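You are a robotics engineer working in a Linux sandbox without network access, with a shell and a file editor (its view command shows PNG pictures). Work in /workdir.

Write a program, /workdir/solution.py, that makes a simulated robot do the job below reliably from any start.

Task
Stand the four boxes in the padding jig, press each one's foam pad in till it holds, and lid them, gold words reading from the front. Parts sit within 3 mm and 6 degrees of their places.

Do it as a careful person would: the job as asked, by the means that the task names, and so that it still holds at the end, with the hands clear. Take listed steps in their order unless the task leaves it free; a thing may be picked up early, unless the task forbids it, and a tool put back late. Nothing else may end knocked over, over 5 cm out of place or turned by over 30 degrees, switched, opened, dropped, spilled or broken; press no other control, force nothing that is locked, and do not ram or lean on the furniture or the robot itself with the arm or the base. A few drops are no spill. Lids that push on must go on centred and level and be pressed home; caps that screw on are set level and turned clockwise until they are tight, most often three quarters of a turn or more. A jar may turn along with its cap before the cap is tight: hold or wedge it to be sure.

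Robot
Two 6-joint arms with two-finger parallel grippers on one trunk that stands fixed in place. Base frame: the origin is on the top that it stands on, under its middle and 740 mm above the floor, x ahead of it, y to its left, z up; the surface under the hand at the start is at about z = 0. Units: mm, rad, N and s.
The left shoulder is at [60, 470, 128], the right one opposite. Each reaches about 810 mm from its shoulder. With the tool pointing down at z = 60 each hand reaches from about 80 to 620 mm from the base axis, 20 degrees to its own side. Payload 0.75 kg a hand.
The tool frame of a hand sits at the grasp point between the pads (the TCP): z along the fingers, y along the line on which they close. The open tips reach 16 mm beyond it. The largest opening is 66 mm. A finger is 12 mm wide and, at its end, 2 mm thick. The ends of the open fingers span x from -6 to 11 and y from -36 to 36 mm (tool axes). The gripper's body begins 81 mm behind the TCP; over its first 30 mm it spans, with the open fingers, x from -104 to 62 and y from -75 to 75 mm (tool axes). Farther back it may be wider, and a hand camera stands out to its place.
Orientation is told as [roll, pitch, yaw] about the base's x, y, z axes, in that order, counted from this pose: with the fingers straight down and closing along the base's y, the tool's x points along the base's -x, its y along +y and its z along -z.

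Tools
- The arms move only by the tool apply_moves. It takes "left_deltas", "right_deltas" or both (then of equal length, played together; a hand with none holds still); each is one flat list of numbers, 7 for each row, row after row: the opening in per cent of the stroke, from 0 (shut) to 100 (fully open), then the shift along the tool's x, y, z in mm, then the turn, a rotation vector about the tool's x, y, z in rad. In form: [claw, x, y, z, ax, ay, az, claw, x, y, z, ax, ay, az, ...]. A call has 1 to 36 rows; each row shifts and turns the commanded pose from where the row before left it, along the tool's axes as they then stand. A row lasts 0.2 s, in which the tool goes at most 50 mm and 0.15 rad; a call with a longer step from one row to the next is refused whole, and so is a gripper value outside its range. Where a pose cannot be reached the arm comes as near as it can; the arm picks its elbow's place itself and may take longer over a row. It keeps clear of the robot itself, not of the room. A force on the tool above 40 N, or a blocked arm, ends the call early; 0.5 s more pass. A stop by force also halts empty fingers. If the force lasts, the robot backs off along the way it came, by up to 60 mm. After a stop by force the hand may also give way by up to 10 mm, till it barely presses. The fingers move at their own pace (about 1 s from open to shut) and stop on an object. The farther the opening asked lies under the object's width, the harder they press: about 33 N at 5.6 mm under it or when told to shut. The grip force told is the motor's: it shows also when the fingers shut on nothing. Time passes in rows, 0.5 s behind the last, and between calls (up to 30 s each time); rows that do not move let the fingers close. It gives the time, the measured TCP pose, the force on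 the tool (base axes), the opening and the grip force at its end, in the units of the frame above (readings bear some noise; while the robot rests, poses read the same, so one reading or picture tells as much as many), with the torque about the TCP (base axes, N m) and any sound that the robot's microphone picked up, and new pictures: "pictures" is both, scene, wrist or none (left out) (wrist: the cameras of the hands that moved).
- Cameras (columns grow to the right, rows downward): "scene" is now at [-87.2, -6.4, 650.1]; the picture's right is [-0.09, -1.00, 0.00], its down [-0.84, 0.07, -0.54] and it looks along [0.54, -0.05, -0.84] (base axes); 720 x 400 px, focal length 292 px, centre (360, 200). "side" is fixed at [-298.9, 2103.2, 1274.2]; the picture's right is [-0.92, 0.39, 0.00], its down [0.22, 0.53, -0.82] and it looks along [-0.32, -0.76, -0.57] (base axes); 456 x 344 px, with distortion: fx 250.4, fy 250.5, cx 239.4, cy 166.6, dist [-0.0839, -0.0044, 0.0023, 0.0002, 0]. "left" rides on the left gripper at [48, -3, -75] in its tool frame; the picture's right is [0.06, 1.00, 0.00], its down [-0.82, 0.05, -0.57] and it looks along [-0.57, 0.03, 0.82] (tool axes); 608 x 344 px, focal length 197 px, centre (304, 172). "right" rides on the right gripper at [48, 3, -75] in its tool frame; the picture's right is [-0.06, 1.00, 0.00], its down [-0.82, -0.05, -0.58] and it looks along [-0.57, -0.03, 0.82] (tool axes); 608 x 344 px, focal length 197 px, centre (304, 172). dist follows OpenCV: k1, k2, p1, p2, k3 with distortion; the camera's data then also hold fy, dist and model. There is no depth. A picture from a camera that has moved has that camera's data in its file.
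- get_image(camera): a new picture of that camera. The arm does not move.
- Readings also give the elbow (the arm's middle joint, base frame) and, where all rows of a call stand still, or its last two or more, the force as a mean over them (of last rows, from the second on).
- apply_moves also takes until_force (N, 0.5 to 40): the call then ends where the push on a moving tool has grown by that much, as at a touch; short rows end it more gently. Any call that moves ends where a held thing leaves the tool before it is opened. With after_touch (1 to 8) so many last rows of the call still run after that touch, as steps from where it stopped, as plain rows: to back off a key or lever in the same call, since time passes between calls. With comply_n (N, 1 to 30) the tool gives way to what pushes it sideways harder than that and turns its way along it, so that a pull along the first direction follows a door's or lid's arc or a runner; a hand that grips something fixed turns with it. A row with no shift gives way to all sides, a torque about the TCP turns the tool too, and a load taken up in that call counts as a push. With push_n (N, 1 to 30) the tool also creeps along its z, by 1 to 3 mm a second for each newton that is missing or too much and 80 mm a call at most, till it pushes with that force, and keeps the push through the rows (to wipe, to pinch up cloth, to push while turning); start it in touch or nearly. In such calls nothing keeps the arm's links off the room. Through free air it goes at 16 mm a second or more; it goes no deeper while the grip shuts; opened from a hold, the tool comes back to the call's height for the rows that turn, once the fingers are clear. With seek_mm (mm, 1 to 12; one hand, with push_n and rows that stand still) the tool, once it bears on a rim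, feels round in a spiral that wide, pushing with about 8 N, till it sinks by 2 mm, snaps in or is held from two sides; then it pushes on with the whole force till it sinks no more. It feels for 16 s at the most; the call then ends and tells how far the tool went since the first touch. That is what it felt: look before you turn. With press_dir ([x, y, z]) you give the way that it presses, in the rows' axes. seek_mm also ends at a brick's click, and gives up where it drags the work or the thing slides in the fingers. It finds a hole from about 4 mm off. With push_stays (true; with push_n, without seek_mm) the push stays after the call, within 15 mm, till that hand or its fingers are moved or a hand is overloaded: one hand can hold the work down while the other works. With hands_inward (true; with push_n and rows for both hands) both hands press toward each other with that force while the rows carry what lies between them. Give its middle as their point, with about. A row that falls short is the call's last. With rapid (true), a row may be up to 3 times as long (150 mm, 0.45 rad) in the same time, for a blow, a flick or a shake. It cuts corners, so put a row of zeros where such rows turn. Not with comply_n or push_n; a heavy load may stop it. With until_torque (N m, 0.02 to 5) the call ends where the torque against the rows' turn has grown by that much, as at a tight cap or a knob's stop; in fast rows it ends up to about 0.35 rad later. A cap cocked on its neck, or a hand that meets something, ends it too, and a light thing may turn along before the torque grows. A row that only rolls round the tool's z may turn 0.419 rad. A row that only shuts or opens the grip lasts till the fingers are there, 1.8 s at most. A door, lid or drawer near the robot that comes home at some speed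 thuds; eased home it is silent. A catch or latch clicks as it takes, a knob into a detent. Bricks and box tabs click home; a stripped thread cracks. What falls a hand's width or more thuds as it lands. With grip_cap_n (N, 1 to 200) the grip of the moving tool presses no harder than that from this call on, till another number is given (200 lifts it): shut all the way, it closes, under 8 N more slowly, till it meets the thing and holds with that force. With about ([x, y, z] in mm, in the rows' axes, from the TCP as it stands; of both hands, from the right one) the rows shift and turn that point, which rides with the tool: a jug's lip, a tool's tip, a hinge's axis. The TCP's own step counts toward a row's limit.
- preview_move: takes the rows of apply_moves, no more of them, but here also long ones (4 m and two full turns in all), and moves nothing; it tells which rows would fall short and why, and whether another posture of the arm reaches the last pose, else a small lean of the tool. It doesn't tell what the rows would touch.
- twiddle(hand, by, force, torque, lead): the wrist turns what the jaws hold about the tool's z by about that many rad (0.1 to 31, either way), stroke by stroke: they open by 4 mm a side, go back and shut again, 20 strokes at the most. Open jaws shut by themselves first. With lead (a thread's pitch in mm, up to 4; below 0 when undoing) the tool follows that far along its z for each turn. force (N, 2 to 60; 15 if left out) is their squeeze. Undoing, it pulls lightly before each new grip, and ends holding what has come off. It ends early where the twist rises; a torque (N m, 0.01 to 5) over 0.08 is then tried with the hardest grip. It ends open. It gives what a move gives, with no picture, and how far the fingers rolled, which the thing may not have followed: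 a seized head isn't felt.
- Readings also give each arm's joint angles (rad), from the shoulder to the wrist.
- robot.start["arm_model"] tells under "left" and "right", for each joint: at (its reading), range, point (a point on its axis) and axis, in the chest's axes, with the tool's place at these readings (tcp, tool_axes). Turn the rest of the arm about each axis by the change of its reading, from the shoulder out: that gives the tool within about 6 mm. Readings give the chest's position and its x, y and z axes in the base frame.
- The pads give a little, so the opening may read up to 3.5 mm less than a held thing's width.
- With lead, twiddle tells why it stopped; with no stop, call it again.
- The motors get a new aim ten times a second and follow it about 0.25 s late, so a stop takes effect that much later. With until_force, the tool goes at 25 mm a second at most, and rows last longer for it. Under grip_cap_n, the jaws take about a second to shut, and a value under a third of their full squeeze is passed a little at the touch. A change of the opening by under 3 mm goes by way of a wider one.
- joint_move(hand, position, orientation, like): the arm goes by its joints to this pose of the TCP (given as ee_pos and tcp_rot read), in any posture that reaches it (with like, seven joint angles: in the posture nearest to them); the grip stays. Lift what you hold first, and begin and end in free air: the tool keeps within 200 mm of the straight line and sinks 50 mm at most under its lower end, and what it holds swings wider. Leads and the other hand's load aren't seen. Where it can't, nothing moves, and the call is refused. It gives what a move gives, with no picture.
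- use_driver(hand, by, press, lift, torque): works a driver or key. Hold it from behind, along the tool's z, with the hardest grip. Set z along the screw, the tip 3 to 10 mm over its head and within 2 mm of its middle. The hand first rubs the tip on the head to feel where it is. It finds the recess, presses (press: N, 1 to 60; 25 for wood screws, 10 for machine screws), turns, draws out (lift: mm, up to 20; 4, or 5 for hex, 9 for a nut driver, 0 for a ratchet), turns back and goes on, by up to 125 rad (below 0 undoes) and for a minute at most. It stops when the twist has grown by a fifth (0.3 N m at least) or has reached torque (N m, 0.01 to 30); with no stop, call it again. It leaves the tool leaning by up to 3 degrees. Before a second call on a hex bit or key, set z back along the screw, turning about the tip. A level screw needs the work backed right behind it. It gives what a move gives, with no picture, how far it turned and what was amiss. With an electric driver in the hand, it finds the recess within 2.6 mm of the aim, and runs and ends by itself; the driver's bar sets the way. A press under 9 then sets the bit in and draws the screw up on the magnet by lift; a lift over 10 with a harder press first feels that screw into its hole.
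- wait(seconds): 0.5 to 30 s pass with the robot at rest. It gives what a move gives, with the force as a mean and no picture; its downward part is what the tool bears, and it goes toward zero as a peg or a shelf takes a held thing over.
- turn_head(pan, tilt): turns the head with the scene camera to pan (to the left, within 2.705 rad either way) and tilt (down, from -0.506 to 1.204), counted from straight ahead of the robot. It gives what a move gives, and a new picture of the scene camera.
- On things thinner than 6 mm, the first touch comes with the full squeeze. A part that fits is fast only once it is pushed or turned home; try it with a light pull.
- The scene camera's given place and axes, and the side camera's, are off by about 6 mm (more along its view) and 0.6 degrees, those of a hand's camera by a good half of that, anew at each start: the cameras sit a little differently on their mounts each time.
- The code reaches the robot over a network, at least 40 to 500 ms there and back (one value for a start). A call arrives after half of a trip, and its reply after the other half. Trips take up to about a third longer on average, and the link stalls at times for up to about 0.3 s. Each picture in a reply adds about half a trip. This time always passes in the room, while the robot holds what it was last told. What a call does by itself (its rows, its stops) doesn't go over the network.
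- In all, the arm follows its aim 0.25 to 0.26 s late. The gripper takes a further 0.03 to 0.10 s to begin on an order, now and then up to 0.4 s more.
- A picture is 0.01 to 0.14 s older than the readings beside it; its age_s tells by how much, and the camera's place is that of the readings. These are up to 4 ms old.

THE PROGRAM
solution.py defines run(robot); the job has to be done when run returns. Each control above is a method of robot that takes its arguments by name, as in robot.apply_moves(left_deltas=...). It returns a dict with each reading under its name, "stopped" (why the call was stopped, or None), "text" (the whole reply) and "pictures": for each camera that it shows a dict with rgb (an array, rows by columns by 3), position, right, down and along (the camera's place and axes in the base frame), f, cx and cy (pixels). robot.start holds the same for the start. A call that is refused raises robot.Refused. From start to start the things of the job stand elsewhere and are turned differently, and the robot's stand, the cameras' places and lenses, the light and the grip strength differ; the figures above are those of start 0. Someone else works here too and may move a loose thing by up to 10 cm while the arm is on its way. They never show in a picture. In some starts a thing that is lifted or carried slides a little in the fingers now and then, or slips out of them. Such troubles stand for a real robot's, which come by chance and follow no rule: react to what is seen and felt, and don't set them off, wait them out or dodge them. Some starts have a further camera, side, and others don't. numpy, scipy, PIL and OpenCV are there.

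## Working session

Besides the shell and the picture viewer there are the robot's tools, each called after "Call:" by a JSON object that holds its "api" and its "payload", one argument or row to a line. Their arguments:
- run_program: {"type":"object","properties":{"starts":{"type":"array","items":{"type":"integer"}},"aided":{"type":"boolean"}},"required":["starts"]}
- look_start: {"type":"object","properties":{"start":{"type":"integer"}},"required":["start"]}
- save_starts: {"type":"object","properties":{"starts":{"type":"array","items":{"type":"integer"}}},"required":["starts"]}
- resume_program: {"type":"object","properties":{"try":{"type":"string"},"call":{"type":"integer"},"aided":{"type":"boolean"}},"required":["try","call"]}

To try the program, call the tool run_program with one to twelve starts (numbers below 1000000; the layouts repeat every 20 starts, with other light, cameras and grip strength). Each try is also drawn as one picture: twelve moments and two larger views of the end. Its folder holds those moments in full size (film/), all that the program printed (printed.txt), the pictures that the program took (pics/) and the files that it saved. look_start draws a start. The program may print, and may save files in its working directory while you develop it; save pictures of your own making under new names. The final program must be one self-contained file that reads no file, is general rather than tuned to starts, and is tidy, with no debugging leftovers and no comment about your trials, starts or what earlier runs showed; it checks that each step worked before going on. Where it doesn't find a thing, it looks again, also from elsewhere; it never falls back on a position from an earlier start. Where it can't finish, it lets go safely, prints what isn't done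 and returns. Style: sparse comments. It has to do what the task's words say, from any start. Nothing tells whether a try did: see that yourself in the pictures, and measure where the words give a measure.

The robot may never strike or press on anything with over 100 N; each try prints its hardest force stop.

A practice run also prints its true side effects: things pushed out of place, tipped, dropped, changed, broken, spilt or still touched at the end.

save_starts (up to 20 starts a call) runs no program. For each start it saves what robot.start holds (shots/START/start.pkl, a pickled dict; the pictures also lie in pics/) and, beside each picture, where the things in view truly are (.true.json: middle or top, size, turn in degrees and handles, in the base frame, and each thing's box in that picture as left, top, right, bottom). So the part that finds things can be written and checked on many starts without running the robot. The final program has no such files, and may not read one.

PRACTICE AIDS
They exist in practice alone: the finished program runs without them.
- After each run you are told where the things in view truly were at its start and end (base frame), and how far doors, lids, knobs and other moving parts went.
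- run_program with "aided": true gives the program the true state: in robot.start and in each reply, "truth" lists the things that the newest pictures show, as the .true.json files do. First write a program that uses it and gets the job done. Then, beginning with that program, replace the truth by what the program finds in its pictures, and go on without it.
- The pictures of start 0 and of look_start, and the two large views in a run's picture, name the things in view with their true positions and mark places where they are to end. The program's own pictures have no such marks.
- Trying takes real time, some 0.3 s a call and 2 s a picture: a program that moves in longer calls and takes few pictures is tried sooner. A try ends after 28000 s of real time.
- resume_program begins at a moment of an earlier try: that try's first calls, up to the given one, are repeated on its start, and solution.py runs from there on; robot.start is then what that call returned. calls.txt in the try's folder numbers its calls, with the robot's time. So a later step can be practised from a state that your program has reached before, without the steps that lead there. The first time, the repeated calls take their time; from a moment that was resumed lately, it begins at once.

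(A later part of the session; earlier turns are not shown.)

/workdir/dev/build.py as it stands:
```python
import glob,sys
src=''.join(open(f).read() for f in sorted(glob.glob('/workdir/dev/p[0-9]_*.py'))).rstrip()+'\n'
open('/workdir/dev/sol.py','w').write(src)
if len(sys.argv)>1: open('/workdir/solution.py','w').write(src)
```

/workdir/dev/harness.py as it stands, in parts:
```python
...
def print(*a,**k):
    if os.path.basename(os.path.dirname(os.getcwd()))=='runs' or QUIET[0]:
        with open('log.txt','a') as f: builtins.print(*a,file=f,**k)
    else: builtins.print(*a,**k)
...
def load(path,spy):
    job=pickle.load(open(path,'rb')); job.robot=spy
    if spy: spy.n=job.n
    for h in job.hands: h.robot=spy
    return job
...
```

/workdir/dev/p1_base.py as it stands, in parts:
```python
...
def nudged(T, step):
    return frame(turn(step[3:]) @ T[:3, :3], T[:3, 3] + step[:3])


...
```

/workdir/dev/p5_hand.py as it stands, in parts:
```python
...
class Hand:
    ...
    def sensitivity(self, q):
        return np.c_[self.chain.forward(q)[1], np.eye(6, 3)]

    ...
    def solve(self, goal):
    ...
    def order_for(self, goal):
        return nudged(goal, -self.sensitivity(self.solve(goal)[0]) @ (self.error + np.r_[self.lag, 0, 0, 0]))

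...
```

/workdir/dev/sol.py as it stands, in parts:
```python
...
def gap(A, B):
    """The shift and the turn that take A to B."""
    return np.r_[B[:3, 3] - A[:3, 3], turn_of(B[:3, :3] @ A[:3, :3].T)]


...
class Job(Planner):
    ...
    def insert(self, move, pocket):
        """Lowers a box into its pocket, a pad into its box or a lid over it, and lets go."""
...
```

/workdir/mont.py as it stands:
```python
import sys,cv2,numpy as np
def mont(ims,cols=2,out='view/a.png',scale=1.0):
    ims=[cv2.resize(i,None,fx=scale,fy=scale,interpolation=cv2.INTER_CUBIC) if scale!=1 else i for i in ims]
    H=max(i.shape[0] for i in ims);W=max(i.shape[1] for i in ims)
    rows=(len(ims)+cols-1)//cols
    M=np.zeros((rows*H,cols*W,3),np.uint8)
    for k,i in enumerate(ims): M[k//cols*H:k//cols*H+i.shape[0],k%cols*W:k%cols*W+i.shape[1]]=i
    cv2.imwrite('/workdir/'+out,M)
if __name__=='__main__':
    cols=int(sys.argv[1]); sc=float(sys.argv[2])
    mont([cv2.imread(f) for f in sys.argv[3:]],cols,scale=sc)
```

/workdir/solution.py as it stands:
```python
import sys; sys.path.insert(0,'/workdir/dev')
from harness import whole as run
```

```bash
cd /workdir && cat dev/p8_job.py dev/harness.py
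```

```text
# ---------------------------------------------------------------- the job

SQUEEZE = {'box': 14, 'lid': 14, 'pad': 8}
TOLERANCE = {'box': 1.0, 'lid': 0.6, 'pad': 0.8}
ENTERED = {'box': 5.0, 'lid': 3.5, 'pad': 2.5}
HOVER = 4.5
RETRY_OFFSETS = [(0, 0), (0, 0), (0.9, 0), (-0.9, 0), (0, 0.9), (0, -0.9)]


class Job(Planner):
    def begin(self):
        for hand in self.hands:
            hand.set_opening(STROKE, pictures='wrist')
            calibrated = hand.calibrate()
            self.park(hand, pictures='wrist')
            if not (calibrated or hand.calibrate()):
                raise Trouble(f'the {hand.side} fingers were not seen')
        self.survey()
        for hand in self.hands[::-1]:
            self.get_bearings(hand)

    def above(self, part, grasp, height):
        """The grasp's pose, raised till the fingertips are that high over the part."""
        pose = part.pose @ grasp
        tips = carry(pose, finger_points(STROKE))[:, 2].min()
        return shifted(pose, Z * (part.corners()[:, 2].max() + height - tips))

    def sight(self, hand, part):
        view = self.look(hand)
        if view is None or part.found < (0.5 if part.held else 0.6):
            raise Trouble(f'the {part} is not where it was')
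        return view

    def inspect(self, part, goals):
        """Takes a close look at a part, and at the way its top is turned."""
        ways = self.moves(part, goals) if part.upright else []
        looks = [(move.score, move.hand, move.grasp) for move in ways[:1]] or [
            (self.comfort(hand, part.pose @ grasp, part) + hand.ease(part.pose @ grasp), hand, grasp)
            for hand in self.hands for _, grasp, _ in self.in_reach(hand, part)]
        if not looks:
            raise Trouble(f'the {part} is out of reach')
        _, hand, grasp = max(looks, key=lambda look: look[0])
        hand.opening = STROKE
        self.travel(hand, self.above(part, grasp, 42), pictures='wrist')
        view = self.sight(hand, part)
        if part.kind != 'box' and part.upright:
            fit, pose = read_marks(view, part)
            print(f'marks {part} {fit:.2f}')
            part.pose = pose
        part.checked = True

    def pick(self, move):
        hand, part = move.hand, move.part
        hand.opening = move.opening
        if np.linalg.norm(gap(hand.pose, self.above(part, move.grasp, 42)) * (1, 1, 1, 60, 60, 60)) > 25:
            self.travel(hand, self.above(part, move.grasp, 42), pictures='wrist')
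            self.sight(hand, part)
        room = self.clearance(carry(part.pose @ move.grasp, finger_points(move.opening)))
        self.line_up(hand, lambda: self.above(part, move.grasp, 9), np.clip(0.4 * room, 0.7, 1.8), part)
        if not hand.shift(Z * (gap(hand.pose, part.pose @ move.grasp)[2] + 0.5), 4, until_force=12):
            raise Trouble(f'the fingers met something at the {part}')
        hand.set_opening(0, SQUEEZE[part.kind])
        hand.load, hand.grip, part.held, part.slack = part, squared(inv(hand.pose) @ part.pose), True, 2.0
        hand.lift(24, pictures='wrist')
        self.look(hand)

    def line_up(self, hand, goal, tolerance, part):
        """Brings the tool to goal(), which changes with what is seen of the part."""
        def miss():
            off = gap(hand.pose, goal())
            return max(np.linalg.norm(off[:2]), np.linalg.norm(off[3:]) * 45, abs(off[2]) / 4)

        for limit in tolerance * np.array([1, 1.2, 1.5, 2]):
            for repeat in range(5):
                hand.approach(goal())
                if miss() < limit * (0.85 + 0.1 * repeat):
                    break
            self.sight(hand, part)
            if miss() < 1.25 * limit:
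                return
        raise Trouble(f'the {hand.side} hand could not be lined up')

    def set_down(self, move, rest):
        """Puts the load on the bench; it comes to lie at rest."""
        hand, part = move.hand, move.part
        self.travel(hand, shifted(move.goal, 16 * Z) @ inv(hand.grip), pictures='wrist')
        self.look(hand)
        off = (part.p - move.goal[:3, 3]) * (1, 1, 0)
        hand.shift(-Z * (part.corners()[:, 2].min() + 2), 5, until_force=7)
        hand.let_go()
        hand.set_opening(STROKE, 5)
        part.pose = shifted(rest, off)
        if abs(hand.pose[2, 1]) > 0.3:
            hand.shift(-25 * unit(hand.pose[:3, 2] * (1, 1, 0)), 3)
        hand.lift(30)

    def fetch(self, part, goal):
        """Rights a part, hands it across if need be, and picks it up for its goal."""
        for _ in range(8):
            goals = variants(part, goal)
            if not part.checked:
                self.inspect(part, goals)
            if part.upright:
                moves = self.moves(part, goals)
                if moves:
                    self.pick(moves[0])
                    return moves[0]
            move, rest = (not part.upright and self.turn_over(part)) or (self.relay(part, goals), None)
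            self.pick(move)
            self.set_down(move, move.goal if rest is None else rest)
            part.checked &= rest is None
        raise Trouble(f'could not take up the {part}')

    def seat(self, pocket):
        style, x, y = pocket
        height = self.jig.half[2] - POCKET_DEPTH + SIZES[style, 'box'][2] / 2
        return self.jig.pose @ frame(p=(x, y, height))

    def home(self, part, pocket):
        """Where a part is to end."""
        if part.kind == 'box':
            return self.seat(pocket)
        box = self.filled[pocket, 'box']
        rise = box.half[2] - part.half[2]
        return box.pose @ frame(p=Z * (WALL + (rise if part.kind == 'lid' else -rise)))

    def settle(self, part, pocket):
        part.pose, part.slack = self.home(part, pocket), 2.0
        self.loose.remove(part)
        self.filled[pocket, part.kind] = part

    def peek(self, hand, hover, host):
        """Holds the load beside its place, so that the camera sees past it."""
        back = -unit(hover[:3, 0] * (1, 1, 0)) * (host is not self.jig)
        for distance in (30, 18, 0):
            pose = shifted(hover, 14 * Z + distance * back)
            if self.comfort(hand, pose, hand.load, 20) >= 0:
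                break
        host.slack = 1.0
        self.travel(hand, pose, pictures='wrist')
        self.sight(hand, hand.load)
        if host is not self.jig and host.shown > 40 and host.found < 0.3:
            raise Trouble(f'the {host} has left its pocket')

    def insert(self, move, pocket):
        """Lowers a box into its pocket, a pad into its box or a lid over it, and lets go."""
        hand, part = move.hand, move.part
        twist = inv(self.home(part, pocket)) @ move.goal
        host = self.filled.get((pocket, 'box'), self.jig)
        mouth = host.p[2] + host.half[2]
        for offset in RETRY_OFFSETS:
            def hover():
                pose = self.home(part, pocket) @ twist
                return shifted(pose, (*offset, mouth + HOVER + part.half[2] - pose[2, 3])) @ inv(hand.grip)

            self.peek(hand, hover(), host)
            self.line_up(hand, hover, TOLERANCE[part.kind], part)
            print('lined', part, gap(hover(), hand.pose))
            drop = part.p[2] - self.home(part, pocket)[2, 3]
            if part.kind == 'pad':
                drop = min(drop, carry(hand.pose, finger_points(hand.width))[:, 2].min() - mouth - 2)
            hand.shift(-Z * drop, int(drop / 2.5) + 1, until_force=7, pictures='wrist')
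            self.sight(hand, part)
            depth = mouth - np.sort(part.corners()[:, 2])[3]
            print('in', part, gap(self.home(part, pocket) @ twist, part.pose), 'depth', depth)
            if depth > ENTERED[part.kind]:
                hand.let_go()
                self.settle(part, pocket)
                hand.set_opening(abs(hand.grip[1, :3]) @ part.size + 11)
                return
            hand.lift(12)
        raise Trouble(f'the {part} would not go in')

    def press(self, hand, part, box, force, offset=(0, 0)):
        """Presses on a part with the shut fingertips; tells how far it stands above its place."""
        top = part.p[2] + part.half[2]
        tip = np.r_[carry(box.pose, (*offset, 0))[:2], box.p[2] + box.half[2] + (9 if part.kind == 'pad' else 16)]
        yaw = heading(hand.pose[:3, 1])
        poses = [frame(downward(yaw + a * np.pi / 2, tilt * DEG), tip) @ frame(p=(-4, 0, -TIP))
                 for tilt in (0, 14, -14) for a in (0, 1, -1, 2)]
        pose = next((pose for pose in poses if self.comfort(hand, pose, part, 25) >= 0), poses[0])
        self.travel(hand, shifted(pose, 12 * Z))
        hand.set_opening(0, 10)
        hand.approach(pose)
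        drop = hand.pose[2, 3] - pose[2, 3] + tip[2] - top + force / 1.4
        hand.shift(-Z * drop, int(drop / 3.5), until_force=force)
        proud = carry(hand.pose, (4, 0, TIP))[2] - top
        hand.lift(tip[2] - top + 12)
        return proud

    def press_home(self, hand, part, pocket):
        box = self.filled[pocket, 'box']
        reach = part.half[1] - 14
        for force, along in ((11, 0), (16, reach), (16, -reach), (22, 0)):
            proud = self.press(hand, part, box, force, (0, along))
            print('pressed', part, proud, hand.heard)
            if proud < 3.5 and (part.kind == 'lid' or 'snap' in hand.heard):
                return
        if proud > 3.5:
            raise Trouble(f'the {part} does not go home')

    def check(self, hand, part, pocket):
        """Looks whether a part that has been let go sits in its place."""
        hand.opening = STROKE
        hand.play([shifted(hand.command, Z * (part.p[2] + part.half[2] + 45 - hand.pose[2, 3]).clip(0))] * 3,
                  grip_cap_n=200, pictures='wrist')
        self.filled[pocket, 'box'].slack = 1.0
        self.look(hand)
        off = gap(self.home(part, pocket), part.pose)
        print('check', part, part.found, part.shown, off)
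        if part.kind != 'pad' and (part.found < 0.55 or np.linalg.norm(off[:2]) > 3.5):
            raise Trouble(f'the {part} does not sit in its place')

    def steps(self):
        pockets = sorted(POCKETS, key=lambda pocket: (pocket[0] != 'ring', self.seat(pocket)[1, 3]))
        return [(pocket, kind) for kind in ('box', 'pad', 'lid') for pocket in pockets
                if (pocket, kind) not in self.filled]

    def step(self):
        pocket, kind = self.steps()[0]
        parts = [part for part in self.loose if (part.style, part.kind) == (pocket[0], kind)]
        if not parts:
            raise Trouble(f'no {pocket[0]} {kind} was found')
        part = min(parts, key=lambda part: part.p[1])
        move = self.fetch(part, self.home(part, pocket))
        hand = move.hand
        hand.heard = ''
        self.insert(move, pocket)
        try:
            hand.lift(26)
            if kind != 'box':
                self.press_home(hand, part, pocket)
            self.check(hand, part, pocket)
        except Trouble:
            del self.filled[pocket, kind]
            raise

    def unload(self, hand):
        hand.lift(15)
        for move in self.shunts(hand.load, [hand], hand.load.p):
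            return self.set_down(move, move.goal)

    def recover(self):
        for hand in self.hands:
            if hand.load:
                self.unload(hand)
            if not hand.parked:
                hand.set_opening(STROKE if hand.width > 1 else 0)
                hand.lift(25)
                hand.opening = STROKE
        self.survey()
import sys,pickle,os,traceback,time
sys.path.insert(0,'/workdir/dev')
import sol
from sol import *
np.set_printoptions(precision=2,suppress=True,linewidth=200)
import builtins
def print(*a,**k):
    if os.path.basename(os.path.dirname(os.getcwd()))=='runs' or QUIET[0]:
        with open('log.txt','a') as f: builtins.print(*a,file=f,**k)
    else: builtins.print(*a,**k)
QUIET=[False]
sol.print=print
class Spy:
    def __init__(s,robot): QUIET[0]=True; s.r=robot; s.start=robot.start; s.Refused=robot.Refused; s.n=0; s.truth=None
    def __getattr__(s,name):
        if name.startswith('__'): raise AttributeError(name)
        f=getattr(s.r,name)
        def g(**k):
            r=f(**k); s.n+=1
            if r.get('truth'): s.truth=r['truth']
            extra={a:b for a,b in r.items() if a not in KNOWN and not a.startswith('stopped') and not a.startswith(('left_','right_')) and 'joints allow' not in a}
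            o={a:b for a,b in k.items() if not a.endswith('deltas') and a not in('pictures','like','position','orientation')}
            h='left' if 'left_deltas' in k or k.get('hand')=='left' else 'right'
            if name=='apply_moves' and (o or extra or r['stopped']):
                print(f'  #{s.n}',h,o,'pos',r[h+'_ee_pos'],'F',r[h+'_ft_force'],'w',r[h+'_gripper_width'],r[h+'_grip_force'],'STOP '+str(r['stopped']) if r['stopped'] else '',extra or '')
            elif extra and name!='preview_move': print(f'  #{s.n}',name,extra)
            return r
        return g
KNOWN={'stopped','text','t','chest position','chest axes','head pan, tilt','truth','pictures'}
def draw(view,parts,s=1.5):
    im=cv2.resize(np.clip(view.rgb[...,::-1],0,255).astype('u1'),None,fx=s,fy=s,interpolation=cv2.INTER_CUBIC)
    for p in parts:
        o=Outline(view,p,parts)
        for uv,c in zip(o.uv,o.crease):
            cv2.circle(im,tuple(((uv*s-.5)*16).astype(int)),10,(255,255,0) if p.held else (0,255,0),-1,cv2.LINE_AA,4)
    return im
LAST={}
_fit=sol.fit_edges
def fit(view,parts,*a,**k):
    _fit(view,parts,*a,**k); LAST['view'],LAST['parts']=view,parts
sol.fit_edges=fit
_look=sol.Bench.look
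def look(self,hand,*a,**k):
    n=self.robot.n; p0=hand.pose
    if hand.picture is None: hand.fresh_picture(); n=self.robot.n
    if os.environ.get('KEEP','1')=='1': save(self,f'look{n:03d}',True)
    v=_look(self,hand,*a,**k); g=gap(p0,hand.pose)
    txt=' '.join(f'{p.style[:1]}{p.kind}{"*" if p.held else ""}:{p.found:.2f}/{p.shown:.0f}' for p in self.things if p.shown>8)
    print(f'  look#{n} {hand.side[0]} {"" if v else "UNSURE"} at {hand.pose[:3,3]} d {g[:3]} {g[3:]/DEG} | {txt}'+(f' | grip {hand.grip[:3,3]} {turn_of(square(hand.grip))/DEG}' if hand.load else ''))
    im=draw(LAST['view'],LAST['parts']); cv2.putText(im,str(n),(5,500),0,.8,(0,255,255),2); cv2.imwrite(f'look{n:03d}.jpg',im)
    return v
def square(T):
    R=T[:3,:3]; return R@np.round(R).T if abs(abs(np.linalg.det(np.round(R)))-1)<.1 else R
sol.Bench.look=look
def save(job,name,pic=False):
    r=job.robot; keep=[(h.reply,h.picture) for h in job.hands]
    job.robot=None; job.n=r.n
    for h in job.hands:
        h.robot=None; h.reply={}
        if not pic: h.picture=None
    pickle.dump(job,open(name+'.pkl','wb'))
    job.robot=r
    for h,(a,b) in zip(job.hands,keep): h.robot=r; h.reply,h.picture=a,b
    if not pic: print('saved',name,'at call',r.n)
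def load(path,spy):
    job=pickle.load(open(path,'rb')); job.robot=spy
    if spy: spy.n=job.n
    for h in job.hands: h.robot=spy
    return job
def truth(job,name):
    return [(t['centre'],t['yaw'],t['tilt']) for t in job.robot.truth or [] if t['name']==name]
def drive(job,budget=8,stop=12):
    n=0
    try:
        while job.steps() and n<budget and len(job.filled)<stop:
            k=job.steps()[0]; print('STEP',k,'call',job.robot.n)
            try: job.step()
            except Trouble as e:
                n+=1; print('TROUBLE',e); job.recover(); print('  loose',' '.join(f'{p}{p.p.round()}{"" if p.upright else "!"}' for p in job.loose)); continue
            p=job.filled[k]
            print('TRUTH',truth(job,f'{p.style} {"box lid" if p.kind=="lid" else p.kind}'),'mine',p.p)
            save(job,f's{len(job.filled)}')
    except Exception: print(traceback.format_exc())
_look0=_look

_lift=sol.Hand.lift
def lift(self,height,**k):
    a=self.pose; q=self.q; r=_lift(self,height,**k)
    print('  lift',self.side[0],round(height),'moved',gap(a,self.pose)[:3],'dq',((self.q-q)*1000).round(),'lag',(np.linalg.solve(self.chain.forward(self.q)[1],gap(self.command,self.read))*1000).round(),(self.lag*1000).round())
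    return r
sol.Hand.lift=lift
def whole(robot):
    job=Job(Spy(robot))
    try: job.begin(); save(job,'s0')
    except Exception: print(traceback.format_exc()); return
    drive(job)
    for h in job.hands: job.park(h)
    print('END',len(job.filled))
```

```bash
cd /workdir && ls runs | tail -12; cat lg.sh; cat lk.sh; ls runs/021_start28 | head -20; ./lg.sh 021_start28 'STEP|TROUBLE|lined|lift l|TRUTH' 200 | head -90
```

```text
011_start6
012_start0
013_start6
014_start6
015_start0
016_start0
017_start6
018_start0
019_start26
020_start26
021_start24
021_start28
#!/bin/bash
# usage: lg.sh run-prefix [regex to keep]
for d in /workdir/runs/$1*; do echo "== $(basename $d)"; grep -E "${2:-STEP|TROUB|^lined|^in |pressed|check|END|Error|Trace|File|loose}" $d/log.txt | sed 's/ \+/ /g; s/the force on the tool changed.*line/force/; s/np.float64//g' | sed -E 's/([0-9]\.[0-9][0-9])[0-9]+/\1/g' | cut -c1-${3:-200}; done
#!/bin/bash
# usage: lk.sh run cols scale n...
r=$(ls -d /workdir/runs/$1* | head -1); c=$2; s=$3; shift 3; f=""
for n in "$@"; do f="$f $r/look$(printf %03d $n).jpg"; done
cd /workdir; rm -f view/a.png; python3 mont.py $c $s $f
calls.txt
film
film.png
log.txt
look008.jpg
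look008.pkl
look010.jpg
look010.pkl
look011.jpg
look011.pkl
look016.jpg
look016.pkl
look022.jpg
look022.pkl
look025.jpg
look025.pkl
look026.jpg
look026.pkl
look032.jpg
look032.pkl
== 021_start28
STEP (('ring', 45, -52.3), 'box') call 10
 lift l 24 moved [-0.74 0.77 21.49] dq [ 0. -37. -31. 4. 80. 2.] lag [ 3. 22. 18. 4. -4. -3.] [ 1. 3. 2. -3. 1. -0.]
lined ring box [ 0.17 1.17 -2.68 0. 0. 0. ]
 lift l 26 moved [-1.17 1.44 17.6 ] dq [ 0. -9. -46. 0. 75. 8.] lag [ 2. 39. 12. 1. 6. 1.] [ 1. 4. 5. -2. 3. -2.]
TRUTH [] mine [266.64 -4.22 26. ]
STEP (('ring', -45, -52.3), 'box') call 50
TROUBLE the left hand could not be lined up
 lift l 25 moved [ 0.98 -1.21 24.33] dq [ 2. -56. -36. -7. 82. 45.] lag [ 2. 13. 18. 3. -2. 5.] [ 2. -5. 4. 0. 5. 2.]
STEP (('ring', -45, -52.3), 'box') call 79
 lift l 24 moved [ 0.54 -0.83 22.96] dq [ 0. -54. -30. -9. 84. 38.] lag [ 5. 21. 17. 10. -6. 3.] [ 2. -0. 6. 4. -2. 2.]
 lift l 30 moved [ 1.72 -0.95 35.31] dq [ 0. -98. -19. 33. 65. -96.] lag [ -1. 7. 9. 6. -2. -11.] [ 1. 5. -9. 12. 4. -4.]
 lift l 24 moved [-0.16 -0.95 21.57] dq [ -1. -38. -27. 0. 64. 33.] lag [-1. 24. 11. 4. 4. -3.] [-1. 0. -2. -6. 6. 0.]
 lift l 30 moved [ 0.65 -0.77 34.75] dq [ 0. -108. -15. 37. 57. -103.] lag [ 0. 3. 12. 6. -8. -9.] [-0. -1. -3. -3. 5. -3.]
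 lift l 24 moved [-0.9 0.68 22.79] dq [ 0. -43. -34. 3. 86. 3.] lag [-2. 22. 13. 6. -3. -5.] [-2. 4. -2. -3. 3. -4.]
lined ring box [-0.06 2.34 -2.98 0.01 -0. 0.01]
 lift l 12 moved [-1.82 1.14 11.36] dq [ 0. -10. -22. 2. 50. -4.] lag [ 1. 19. 7. 4. 10. -8.] [-3. 3. 1. -5. 3. -5.]
TROUBLE the left hand could not be lined up
 lift l 15 moved [-0.67 0.19 9.79] dq [ 0. -5. -28. 2. 48. 2.] lag [ 0. 32. 16. 3. -7. -4.] [-1. 2. 6. -2. -3. -2.]
 lift l 30 moved [ 0.21 1.03 28.14] dq [ 2. -59. -39. -5. 101. 16.] lag [ 2. 18. 20. 3. -11. 4.] [ 0. 2. 2. 1. -3. -2.]
 lift l 25 moved [ 2.63 -5.2 31.68] dq [ 0. -50. -59. -3. 91. 5.] lag [ 2. 19. 19. 2. -12. -0.] [ 0. 2. 2. 1. -3. -2.]
STEP (('ring', -45, -52.3), 'box') call 218
 lift l 24 moved [-0.09 -0.28 22.68] dq [ -2. -41. -39. 4. 89. 2.] lag [ 2. 19. 18. 6. -4. -4.] [ 1. -4. 7. -3. -1. -2.]
lined ring box [-1.18 1.78 -3.46 0.01 -0. 0. ]
 lift l 12 moved [-1.62 1.88 4.51] dq [ -2. -1. -14. 5. 37. 7.] lag [ 5. 25. 24. -3. -7. 8.] [ 5. -1. 11. -6. -1. 2.]
TROUBLE the left hand could not be lined up
 lift l 15 moved [ 0.04 -0.39 11.29] dq [ 1. -7. -30. -2. 47. 7.] lag [ 2. 26. 21. -10. -4. 3.] [ 2. -1. 12. -10. -2. 2.]
 lift l 30 moved [ 0.5 0.87 27.54] dq [ 0. -55. -38. -5. 99. 11.] lag [ 3. 16. 25. -9. -11. 8.] [ 2. 1. 7. -12. -2. 4.]
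 lift l 25 moved [ 1.44 -4.52 31.69] dq [ 0. -51. -61. 2. 94. 3.] lag [ 2. 19. 22. -3. -3. -1.] [ 2. 1. 7. -12. -2. 4.]
STEP (('ring', -45, -52.3), 'box') call 300
 lift l 24 moved [-0.62 0.15 22.2 ] dq [ 0. -42. -35. 3. 85. 4.] lag [ 2. 21. 22. -1. -9. -1.] [ 2. -0. 8. -13. -2. 4.]
lined ring box [-0.53 1.62 -1.44 0. -0.02 0. ]
 lift l 26 moved [-0.87 1.34 20.72] dq [ 0. -24. -40. 2. 82. 4.] lag [ 5. 24. 24. -13. -4. 7.] [ 3. -1. 12. -15. -3. 8.]
TRUTH [([268.0, -4.0, 26.0], 90.0, 0), ([268.0, 86.0, 26.0], -90.0, 0)] mine [267.94 85.26 26. ]
STEP (('earring', 45, 39.5), 'box') call 342
 lift l 24 moved [ 0.43 0.29 20.34] dq [ 0. -26. -34. -1. 69. 6.] lag [ -0. 20. 23. -14. -8. 1.] [ 1. -6. 10. -20. 1. 5.]
lined earring box [-1.84 1.47 -3.83 0.01 0. 0. ]
 lift l 26 moved [-1.44 -0.54 20.02] dq [ 2. -2. -62. 2. 78. 3.] lag [ 1. 21. 41. -13. -14. -6.] [ -1. -7. 32. -15. -12. -2.]
TRUTH [([360.0, -4.0, 23.0], 90.0, 0), ([391.0, 397.0, 25.0], 101.0, 90)] mine [358.96 -5.09 23. ]
STEP (('earring', -45, 39.5), 'box') call 387
 lift l 24 moved [ 0.08 0.68 22.69] dq [ 1. -33. -40. -7. 82. 16.] lag [ -0. 18. 10. -16. 5. 10.] [ -3. -6. -1. -17. 7. 3.]
 lift l 30 moved [ 0.94 -3.79 29.22] dq [ 2. -49. -37. 0. 89. -4.] lag [-5. 25. 17. -6. -3. 7.] [-5. -1. 4. -9. 3. -0.]
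TROUBLE the earring box is not where it was
 lift l 25 moved [-0.01 -0.52 25.1 ] dq [ 5. -40. -59. -4. 103. 17.] lag [ 2. 15. 10. -13. 8. 11.] [ -4. -2. 2. -10. 5. 2.]
STEP (('earring', -45, 39.5), 'box') call 424
 lift l 24 moved [ 0.09 0.66 22.99] dq [ -5. -68. -40. 0. 106. 3.] lag [ 1. 9. 14. -15. -2. 9.] [ 1. -6. -2. -20. 10. 11.]
lined earring box [-1.03 1.62 -2.7 0. 0. -0. ]
 lift l 26 moved [-0.04 0.2 20.33] dq [ -2. -15. -43. 0. 75. 7.] lag [ -1. 42. 6. -14. 4. 4.] [ 0. 12. -2. -20. 5. 2.]
TRUTH [([360.0, -4.0, 23.0], 90.0, 0), ([360.0, 86.0, 23.0], 90.0, 0)] mine [360.5 84.66 23. ]
STEP (('ring', 45, -52.3), 'pad') call 474
lined ring pad [-0.44 -0.63 -1. -0. 0. -0. ]
TRUTH [([235.0, 204.0, 9.0], -74.0, 0), ([268.0, -4.0, 20.0], -90.0, 0)] mine [266.57 -4.19 20. ]
STEP (('ring', -45, -52.3), 'pad') call 496
 lift l 24 moved [ 0.43 0.36 22.89] dq [ 1. -48. -35. -12. 87. 19.] lag [ -1. 24. 14. -24. -0. 15.] [ -4. 4. -1. -28. 7. 10.]
TROUBLE the left hand could not be lined up
 lift l 15 moved [-0.44 0.99 9.08] dq [ 0. 0. -34. 0. 56. 5.] lag [ 5. 37. 14. -20. 4. 13.] [ 4. 5. 6. -23. 2. 11.]
 lift l 30 moved [ 0.55 1.27 32.61] dq [ 0. -73. -44. -3. 117. 10.] lag [ 0. 6. 11. 4. 6. -3.] [ 6. 2. 3. -27. 4. 18.]
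 lift l 25 moved [ 4.77 -2.68 31.66] dq [ 0. -56. -58. -9. 93. 13.] lag [-2. 8. 10. 3. 4. -3.] [ 6. 2. 3. -27. 4. 18.]
STEP (('ring', -45, -52.3), 'pad') call 562
 lift l 24 moved [ 1.29 0.72 23.43] dq [ 0. -51. -35. -9. 91. 14.] lag [ 5. 24. 12. -4. -7. 7.] [ 3. 4. -1. -6. 0. 3.]
TROUBLE the left hand could not be lined up
 lift l 15 moved [-0.82 0.12 9.76] dq [ 0. -5. -28. 5. 47. 0.] lag [-2. 31. 16. 2. -7. -7.] [-2. 4. 3. -4. -2. -5.]
 lift l 30 moved [ 0.91 0.37 28.44] dq [ 0. -60. -44. -3. 110. 5.] lag [-2. 24. 14. 0. -9. -7.] [-2. 2. 5. -3. -9. -4.]
 lift l 25 moved [ 3.79 -2.76 31.92] dq [ 0. -57. -54. -7. 92. 9.] lag [ -2. 20. 17. -2. -11. -8.] [-2. 2. 5. -3. -9. -4.]
STEP (('ring', -45, -52.3), 'pad') call 621
 lift l 24 moved [-0.06 0.07 23.06] dq [ 0. -51. -33. -4. 89. 12.] lag [ -0. 25. 15. 1. -11. -7.] [-1. 5. 0. -7. -6. -3.]
lined ring pad [ 0.44 1.86 -3.35 0.01 -0.02 0. ]
 lift l 26 moved [-0.81 0.44 20.65] dq [ 2. -19. -45. -2. 80. 9.] lag [ 6. 33. 11. -7. -5. 5.] [ 3. 6. 1. -9. -2. 2.]
 lift l 35 moved [ 1.69 -0.52 34.33] dq [ -2. -42. -59. -5. 103. 14.] lag [ 0. 19. 8. -2. -3. 1.] [ 2. 6. -1. -9. -0. 2.]
TRUTH [([268.0, 86.0, 20.0], -90.0, 0), ([268.0, -4.0, 20.0], -90.0, 0)] mine [268.11 85.61 20. ]
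STEP (('earring', 45, 39.5), 'pad') call 671
TROUBLE the earring pad is not where it was
STEP (('earring', 45, 39.5), 'pad') call 679
lined earring pad [-0.2 0.25 -0.74 0. 0. 0. ]
TRUTH [([358.0, 280.0, 8.0], -98.0, 0), ([360.0, -4.0, 19.0], 90.0, 0)] mine [358.25 -5.82 19. ]
STEP (('earring', -45, 39.5), 'pad') call 701
 lift l 24 moved [ 0.67 -0.2 21.76] dq [ -1. -39. -32. 0. 75. 7.] lag [-1. 23. 18. 2. -5. -8.] [-2. 1. 2. -4. 2. -5.]
TROUBLE the left hand could not be lined up
 lift l 15 moved [-0.27 -0.05 8.86] dq [ 0. 0. -32. 0. 47. 8.] lag [ -2. 35. 10. -1. 2. -10.] [ -2. 3. 3. -4. 3. -11.]
 lift l 30 moved [ 1.59 0.04 32.27] dq [ 0. -65. -44. -6. 104. 4.] lag [ 0. 10. 8. 7. 3. -13.] [-5. 1. 0. -6. 4. -9.]
 lift l 25 moved [ 4.08 -1.64 33.46] dq [ 0. -57. -56. -8. 89. 14.] lag [ -0. 6. 9. 4. 3. -10.] [-5. 1. 0. -6. 4. -9.]
```

```bash
cd /workdir && sed -n 1,30p runs/021_start28/calls.txt | cut -c1-400; wc -l runs/021_start28/calls.txt; nproc; free -g
```

```text
1 0.8 s apply_moves
2 1.9 s joint_move
3 6.4 s apply_moves
4 7.4 s apply_moves
5 8.4 s joint_move
6 13.6 s apply_moves
7 14.8 s turn_head
8 24.0 s apply_moves
9 29.7 s apply_moves
10 34.0 s apply_moves
11 37.9 s apply_moves
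12 41.0 s apply_moves
13 43.5 s apply_moves
14 46.0 s apply_moves
15 48.5 s apply_moves
16 49.4 s apply_moves
17 52.0 s apply_moves
18 54.4 s apply_moves
19 56.9 s apply_moves
20 59.4 s apply_moves
21 61.9 s apply_moves
22 62.7 s apply_moves
23 64.6 s apply_moves
24 66.4 s apply_moves
25 68.0 s apply_moves
26 71.9 s apply_moves
27 74.7 s apply_moves
28 77.2 s apply_moves
29 79.6 s apply_moves
30 82.1 s apply_moves
765 runs/021_start28/calls.txt
2
               total        used        free      shared  buff/cache   available
Mem:               3           0           3           0           0           3
Swap:              0           0           0
```

```bash
cd /workdir && cat > dev/t16.py <<'E'
import sys,glob; sys.path.insert(0,'/workdir/dev')
from harness import *
for run in sys.argv[1:]:
  for f in sorted(glob.glob(f'/workdir/runs/{run}/look*.pkl'))[::9]:
    job=load(f,None)
    for h in job.hands:
        if h.parked: continue
        lag=h.lag; h.lag=0*lag
        g=gap(h.read,h.order_for(h.pose))
        print(f[-11:-4],h.side[0],'err',(h.error[:6]*1000).round(),h.error[6:].round(1),'roundtrip',g[:3].round(2),(g[3:]*1000).round(1),'lag',(lag*1000).round())
E
python3 dev/t16.py 021_start28 021_start24
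```

```text
look008 r err [0. 0. 0. 0. 0. 0.] [0. 0. 0.] roundtrip [0. 0. 0.] [0. 0. 0.] lag [-1.  7. -2. -4.  3.  2.]
look044 l err [  16.    1.   -1. -113.  -35.  -41.] [-16.5 -11.   -1. ] roundtrip [-0.07  1.87 -2.63] [ 2.2 -0.6  3.8] lag [ 1.  3.  7. -3.  1. -1.]
look075 l err [  15.    0.   -3. -133.  -22.  -31.] [-10.6  -9.9   0. ] roundtrip [-3.04  2.12 -2.22] [ 5.9 -0.   3.4] lag [ 2. -5.  4.  0.  5.  2.]
look112 l err [  16.   -3.   -4. -133.  -34.  -15.] [-11.6  -7.9   0.2] roundtrip [ 0.3   3.06 -3.33] [ 6.  -1.6  3.3] lag [ -5.   2.   3.   2.  -1. -10.]
look151 l err [ 13.  -3.  -6. -83. -75.  -6.] [-1.5 -7.9 -0.9] roundtrip [ 1.55  1.63 -2.48] [ 2.8 -4.1  4.4] lag [-2.  4. -2. -3.  3. -4.]
look190 l err [  22.   -0.   -0. -115.  -31.  -33.] [-11.5 -11.1  -0.5] roundtrip [-0.33  2.38 -2.41] [ 3.8 -0.6  3.3] lag [-4.  5.  0. -3.  3. -5.]
look237 l err [  22.   -2.    0. -115.  -27.  -33.] [-12.   -7.8  -0.2] roundtrip [ 0.32  2.67 -2.05] [ 3.9 -1.5  2.4] lag [ 1. -4.  7. -3. -1. -2.]
look277 l err [  22.   -0.   -0. -114.  -32.  -35.] [-11.  -10.6  -0.5] roundtrip [-0.24  2.34 -2.36] [ 3.3 -0.7  3.3] lag [  4.  -2.  13. -10.  -2.   5.]
look323 l err [  22.   -1.   -0. -113.  -33.  -36.] [-11.1 -10.2  -0.5] roundtrip [-0.16  2.35 -2.36] [ 3.3 -0.7  3.2] lag [  0.   0.   9. -14.  -0.   2.]
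look358 l err [  22.   -0.   -3. -115.  -30.  -38.] [ -7.1 -12.9  -0.1] roundtrip [-1.06  2.15 -2.4 ] [2.8 0.2 2.8] lag [  1.  -6.  10. -20.   1.   5.]
look394 l err [  26.  -10.   -8. -121.  -83.  -32.] [-18.6  -9.2  -0.5] roundtrip [-2.24  3.5  -4.2 ] [9.3 2.5 9.6] lag [ -4.  -9.   4. -16.   4.   0.]
look437 l err [  22.   -3.   -5. -106.  -49.  -55.] [-8.  -1.2 -0.5] roundtrip [-0.8   2.65 -2.14] [ 2.  -1.7  4. ] lag [ -2.  -4.  -2. -18.  10.   7.]
look474 l err [  28.    3.   -4. -117.  -23.  -25.] [ -8.9 -12.   -0.3] roundtrip [-0.72  1.83 -2.69] [3.9 1.4 2. ] lag [  0.  12.  -2. -20.   5.   2.]
look499 l err [  27.    3.   -4. -114.  -29.  -27.] [ -8.9 -11.3  -0.4] roundtrip [-0.52  2.76 -2.08] [5.5 0.3 2.8] lag [ -3.   3.   3. -20.   1.   2.]
look538 l err [  28.    2.   -4. -116.  -32.  -28.] [-10.1  -9.2  -0.3] roundtrip [-0.21  2.38 -2.53] [ 4.5 -0.3  3.3] lag [  0.   6.   7. -22.   1.   6.]
look585 l err [  27.    0.   -4. -119.  -29.  -25.] [-8.5 -8.2  0. ] roundtrip [-0.66  2.95 -2.15] [5.4 0.1 2.7] lag [ 3.  4. -1. -6.  0.  3.]
look629 l err [  27.    1.   -5. -122.  -25.  -26.] [-7.7 -9.7  0.3] roundtrip [-0.75  2.96 -2.06] [5.1 0.6 1.9] lag [-3.  4.  1. -6. -4. -7.]
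look671 l err [  29.    2.   -4. -117.  -33.  -27.] [-10.3  -8.9  -0.2] roundtrip [-0.21  2.36 -2.68] [ 4.6 -0.3  3.7] lag [ 2.  6. -1. -9. -0.  2.]
look701 r err [-5. -6. -1. 29. -4. 75.] [-0.8 -3.8  0.4] roundtrip [-0.03 -0.04 -0.16] [ 1.2 -1.6  0.5] lag [ 1.  5. 19. -5. -7. -0.]
look746 l err [  30.    3.   -5. -118.  -30.  -25.] [ -9.2 -10.7   0. ] roundtrip [-0.57  2.11 -2.76] [4.4 1.1 2.7] lag [-1.  1.  6. -6. -1. -9.]
look008 r err [0. 0. 0. 0. 0. 0.] [0. 0. 0.] roundtrip [0. 0. 0.] [0. 0. 0.] lag [-3.  3. -0. -0.  5. -3.]
look026 l err [-6. -1. -0. -2. 49. 21.] [ 7.8 -2.1  1.6] roundtrip [ 0.31  0.   -0.46] [ 0.1 -0.3 -0.2] lag [-2.  2.  4. -6. -3.  1.]
look044 l err [-7. -1.  2. -0. 39. 21.] [9.1 3.5 1.2] roundtrip [ 0.39 -0.11 -0.15] [-0.   0.4  0.5] lag [-3.  6. -3. -3. -1. -4.]
look065 l err [-6.  2. -2. -1. 41. 17.] [10.8  1.   1.1] roundtrip [ 0.21  0.04 -0.33] [ 0.2 -0.2 -0.1] lag [ 1.  9. -0. -5. -1.  2.]
look088 r err [-7.  2. -1. 16. 17. 66.] [ 8.  -0.1  0.7] roundtrip [ 0.06 -0.09 -0.1 ] [ 1.   0.1 -0.4] lag [-1.  4.  4. -4.  2. -3.]
look110 l err [-5.  3. -3.  4. 44. 29.] [10.9  4.   1.2] roundtrip [ 0.27  0.07 -0.38] [-0.1  0.1  0.2] lag [ 2. 11. -3. -7.  2.  3.]
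look129 r err [-6.  3. -1. 12. 23. 74.] [7.4 2.1 0.9] roundtrip [ 0.1  -0.08 -0.12] [ 1.1  0.6 -0.4] lag [-4. -1.  9. -1. -1. -6.]
look153 l err [-4.  4. -3.  3. 43. 23.] [11.1  1.2  1.1] roundtrip [ 0.21  0.04 -0.38] [0.  0.  0.2] lag [ 6.  6.  8. -6. -1. -0.]
look180 r err [-7.  4. -1. 19. 18. 67.] [8.1 0.3 0.6] roundtrip [ 0.07 -0.12 -0.12] [ 1.  -0.  -0.5] lag [-2.  0.  3. -4.  0.  0.]
look211 l err [-3.  4. -3. -3. 45. 22.] [11.3  0.3  1.3] roundtrip [ 0.19  0.01 -0.39] [-0.1  0.1 -0.2] lag [ 2.  4.  7. -2.  3.  0.]
look238 r err [-6.  2. -1.  5. 26. 82.] [5.1 1.1 1.2] roundtrip [ 0.14 -0.04 -0.14] [ 0.8  1.3 -0.1] lag [-2.  2.  0. -3.  2. -3.]
look264 r err [-9.  1. -4. 25. 16. 64.] [ 8.6 -1.7  1.2] roundtrip [-0.07 -0.12 -0.12] [ 0.3 -0.9 -0.7] lag [-2.  4. -1. -2.  5. -6.]
look286 r err [-9.  3. -4. 23. 15. 66.] [ 8.2 -1.1  1.1] roundtrip [ 0.05 -0.08 -0.13] [ 1.1 -0.1 -0.6] lag [-0.  5. -2. -2.  9. -8.]
```

```bash
cd /workdir && cat > dev/ed.py <<'E'
def sub(f,a,b,n=1):
    f='/workdir/dev/'+f+'.py'; s=open(f).read()
    assert s.count(a)>=1 and (n==0 or s.count(a)==n),(f,s.count(a),a)
    open(f,'w').write(s.replace(a,b))
E
cd dev && python3 - <<'E'
from ed import sub
sub('p5_hand','''        return nudged(goal, -self.sensitivity(self.solve(goal)[0]) @ (self.error + np.r_[self.lag, 0, 0, 0]))
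''','''        q = self.solve(goal)[0]
        H = self.sensitivity(q)
        q = q - np.clip(np.linalg.lstsq(H[:, :6], H @ self.error, rcond=None)[0], -0.25, 0.25)
        return nudged(goal, -self.sensitivity(q) @ (self.error + np.r_[self.lag, 0, 0, 0]))
''')
E
cd .. && python3 dev/build.py && python3 dev/t16.py 021_start28 | cut -c1-130 | head -8; grep -l "slipped" runs/*/log.txt; grep -h -B6 "slipped" runs/*/log.txt | cut -c1-170 | tail -50; ls runs/021_start24/*.jpg | tr '\n' ' ' | sed 's#runs/021_start24/look##g; s/.jpg//g'
```

```text
look008 r err [0. 0. 0. 0. 0. 0.] [0. 0. 0.] roundtrip [0. 0. 0.] [0. 0. 0.] lag [-1.  7. -2. -4.  3.  2.]
look044 l err [  16.    1.   -1. -113.  -35.  -41.] [-16.5 -11.   -1. ] roundtrip [ 0.03 -0.02 -0.01] [-0.  -0.   0.6] lag [ 1.  3
look075 l err [  15.    0.   -3. -133.  -22.  -31.] [-10.6  -9.9   0. ] roundtrip [ 0.01 -0.01 -0.04] [ 0.8 -0.3  0.8] lag [ 2. -5
look112 l err [  16.   -3.   -4. -133.  -34.  -15.] [-11.6  -7.9   0.2] roundtrip [ 0.05  0.01 -0.04] [ 0.  -0.3  0.7] lag [ -5.  
look151 l err [ 13.  -3.  -6. -83. -75.  -6.] [-1.5 -7.9 -0.9] roundtrip [ 0.01  0.02 -0.01] [-0.  -0.2  0.4] lag [-2.  4. -2. -3.
look190 l err [  22.   -0.   -0. -115.  -31.  -33.] [-11.5 -11.1  -0.5] roundtrip [ 0.03  0.02 -0.04] [ 0.2 -0.3  0.8] lag [-4.  5
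look237 l err [  22.   -2.    0. -115.  -27.  -33.] [-12.   -7.8  -0.2] roundtrip [ 0.05  0.02 -0.02] [ 0.1 -0.1  0.4] lag [ 1. -4
look277 l err [  22.   -0.   -0. -114.  -32.  -35.] [-11.  -10.6  -0.5] roundtrip [ 0.03  0.03 -0.05] [ 0.1 -0.2  0.6] lag [  4.  
runs/015_start0/log.txt
runs/016_start0/log.txt
    hand.approach(goal, via, **options)
    ~~~~~~~~~~~~~^^^^^^^^^^^^^^^^^^^^^^
  File "/workdir/dev/sol.py", line 824, in approach
    if not self.play(orders, **options):
           ~~~~~~~~~^^^^^^^^^^^^^^^^^^^
  File "/workdir/dev/sol.py", line 788, in play
    raise Trouble(f'the {self.let_go()} slipped out of the fingers')
sol.Trouble: the ring box slipped out of the fingers
--
  look#80 l  at [264.19 235.44  87.81] d [-0.09 -0.96  2.53] [-0.04 -0.11  0.05] | ebox:0.77/144 epad:1.00/24 rpad:1.00/89
  look#81 l  at [264.45 238.34  52.74] d [-0.56  0.04  0.23] [-0.12 -0.22 -0.17] | ebox:0.82/159 epad:1.00/25 rpad:0.99/100
  #82 left {'until_force': 14} pos [272.9, 241.3, 30.5] F [0.2, -0.5, 1.5] w 66.0 0.1  
  #83 left {'grip_cap_n': 14} pos [272.6, 241.6, 28.9] F [-0.5, 0.7, 2.8] w 48.3 12.9  
  look#84 l  at [259.54 241.61  51.28] d [-0.2   0.27 -0.18] [ 0.04 -0.09  0.01] | ebox*:0.80/135 rpad:0.94/100 | grip [ 1.25 -0.01 17.5 ] [ 0.   -1.67  0.08]
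  #85 left {} pos [278.0, 224.2, 95.0] F [0.6, -2.0, -0.8] w 22.3 0.0 STOP stopped in row 10 (left hand): the held thing left the tool; the commanded pose is now the meas
TROUBLE the earring box slipped out of the fingers
008 010 012 014 017 018 020 021 024 026 027 029 032 033 037 038 040 043 044 049 051 054 056 058 059 062 063 065 068 070 075 077 080 082 084 085 088 091 093 096 097 102 103 105 108 110 112 113 116 119 121 123 126 127 129 130 138 141 142 144 147 148 152 153 161 164 165 168 171 172 176 179 180 188 192 193 195 198 200 202 203 211 215 217 220 221 226 227 235 237 238 240 243 244 248 249 257 259 261 264 265 267 268 276 279 280 282 285 286 289 290 298 
```

```bash
cd /workdir && ./lk.sh 021_start24 2 0.8 129 161 226 257; grep -E "^  #|look#|TROUB" runs/016_start0/log.txt | tail -22 | cut -c1-200
```

```text
  look#129 l  at [259.93  84.33  71.82] d [ 0.05 -0.15  0.09] [0.02 0.05 0.04] | jig:1.00/166 rpad*:0.85/71 rbox:0.86/73 rbox:0.51/10 ebox:0.94/84 rpad:1.00/20 | grip [ 3.58  0.06 16.91] [ 0.01 -0.62 
  look#130 l  at [259.27  83.23  71.25] d [-0.26 -0.1   0.03] [ 0.14 -0.03 -0.1 ] | jig:1.00/177 rpad*:0.83/71 rbox:0.86/71 rbox:0.46/9 ebox:0.96/85 rpad:1.00/19 | grip [ 3.81  0.05 16.7 ] [ 0.   -0.2
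  look#131 l  at [261.44  83.38  72.88] d [ 0.36 -0.05  0.13] [0.01 0.03 0.08] | jig:1.00/166 rpad*:0.71/71 rbox:0.82/76 rbox:0.81/35 ebox:0.96/82 rpad:1.00/23 | grip [ 3.63  0.07 16.87] [ 0.01 -0.54 
  look#132 l  at [260.3   82.44  72.66] d [-0.13 -0.14 -0.02] [ 0.07 -0.03 -0.02] | jig:1.00/165 rpad*:0.94/71 rbox:0.82/74 rbox:0.40/11 ebox:0.92/83 rpad:1.00/20 | grip [ 3.57  0.09 16.95] [ 0.01 -0.
  look#133 l  at [260.47  83.3   71.5 ] d [ 0.15 -0.02  0.15] [ 0.04  0.05 -0.06] | jig:1.00/166 rpad*:0.89/71 rbox:0.86/73 rbox:0.43/11 ebox:0.92/83 rpad:1.00/20 | grip [ 3.58  0.07 16.93] [ 0.01 -0.
  #134 left {'until_force': 9} pos [270.9, 86.1, 58.4] F [1.1, -1.0, 1.1] w 44.4 8.3  
  look#134 l  at [260.43  83.25  61.06] d [-0.29 -0.06 -0.09] [0.09 0.06 0.03] | jig:1.00/164 rpad*:0.99/46 rbox:0.83/69 rbox:0.74/31 ebox:0.90/93 rpad:1.00/18 | grip [ 3.8   0.02 16.64] [ 0.   -0.32 
  #135 left {'grip_cap_n': 200} pos [269.6, 85.8, 56.4] F [-0.2, 0.4, 1.2] w 55.4 0.1  
  look#136 l  at [257.11  86.18  84.71] d [ 0.31  0.21 -0.12] [-0.1  -0.11  0.04] | jig:1.00/187 rbox:0.80/71 rbox:0.77/102 ebox:0.84/8 ebox:0.90/88 rpad:1.00/20
  #137 left {'grip_cap_n': 10} pos [268.5, 88.3, 84.7] F [0.4, -0.5, -1.7] w 0.0 10.6  
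  #139 left {'until_force': 11} pos [271.9, 84.5, 43.5] F [0.7, -0.7, 4.7] w 0.0 10.7 STOP stopped in row 6 (left hand): the force on the tool changed by as much as was asked; the commanded pose now l
  #141 left {'grip_cap_n': 200} pos [269.7, 87.7, 79.5] F [-0.2, 0.0, -2.0] w 66.0 0.1  
  look#141 l  at [259.39  85.12  82.21] d [-0.05 -0.13 -0.01] [-0.13  0.01  0.02] | jig:1.00/199 rbox:0.83/70 rbox:0.91/104 ebox:0.77/22 ebox:0.86/88 rpad:1.00/19 rpad:1.00/17
  look#144 r  at [ 355.96 -121.46   76.39] d [ 4.96 -2.76  3.79] [ 1.05  0.32 -4.13] | jig:0.45/78 elid:0.01/70 elid:0.15/60 epad:0.43/110 ebox:0.56/96 ebox:0.42/33
TROUBLE the earring pad is not where it was
  #145 right {'grip_cap_n': 200} pos [350.9, -118.7, 72.3] F [-0.9, 0.2, 0.0] w 66.0 0.1  
  look#148 r  at [ 349.01 -115.55   73.05] d [-0.28 -0.01 -0.37] [ 0.03  0.17 -0.04] | jig:0.89/37 elid:0.01/72 elid:0.02/59 epad:0.42/108 ebox:0.39/90 ebox:0.56/38
TROUBLE the earring pad is not where it was
  #149 right {'grip_cap_n': 200} pos [344.3, -112.8, 69.4] F [-0.4, 0.3, 0.3] w 66.0 0.0  
  look#152 r  at [ 348.7  -114.17   72.72] d [-0.1  -0.01 -0.03] [0.02 0.07 0.03] | jig:0.84/39 elid:0.01/72 elid:0.01/58 epad:0.42/108 ebox:0.39/89 ebox:0.60/37
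TROUBLE the earring pad is not where it was
  #153 right {'grip_cap_n': 200} pos [344.1, -111.5, 69.1] F [-0.6, -1.4, 0.9] w 66.0 0.1  
```

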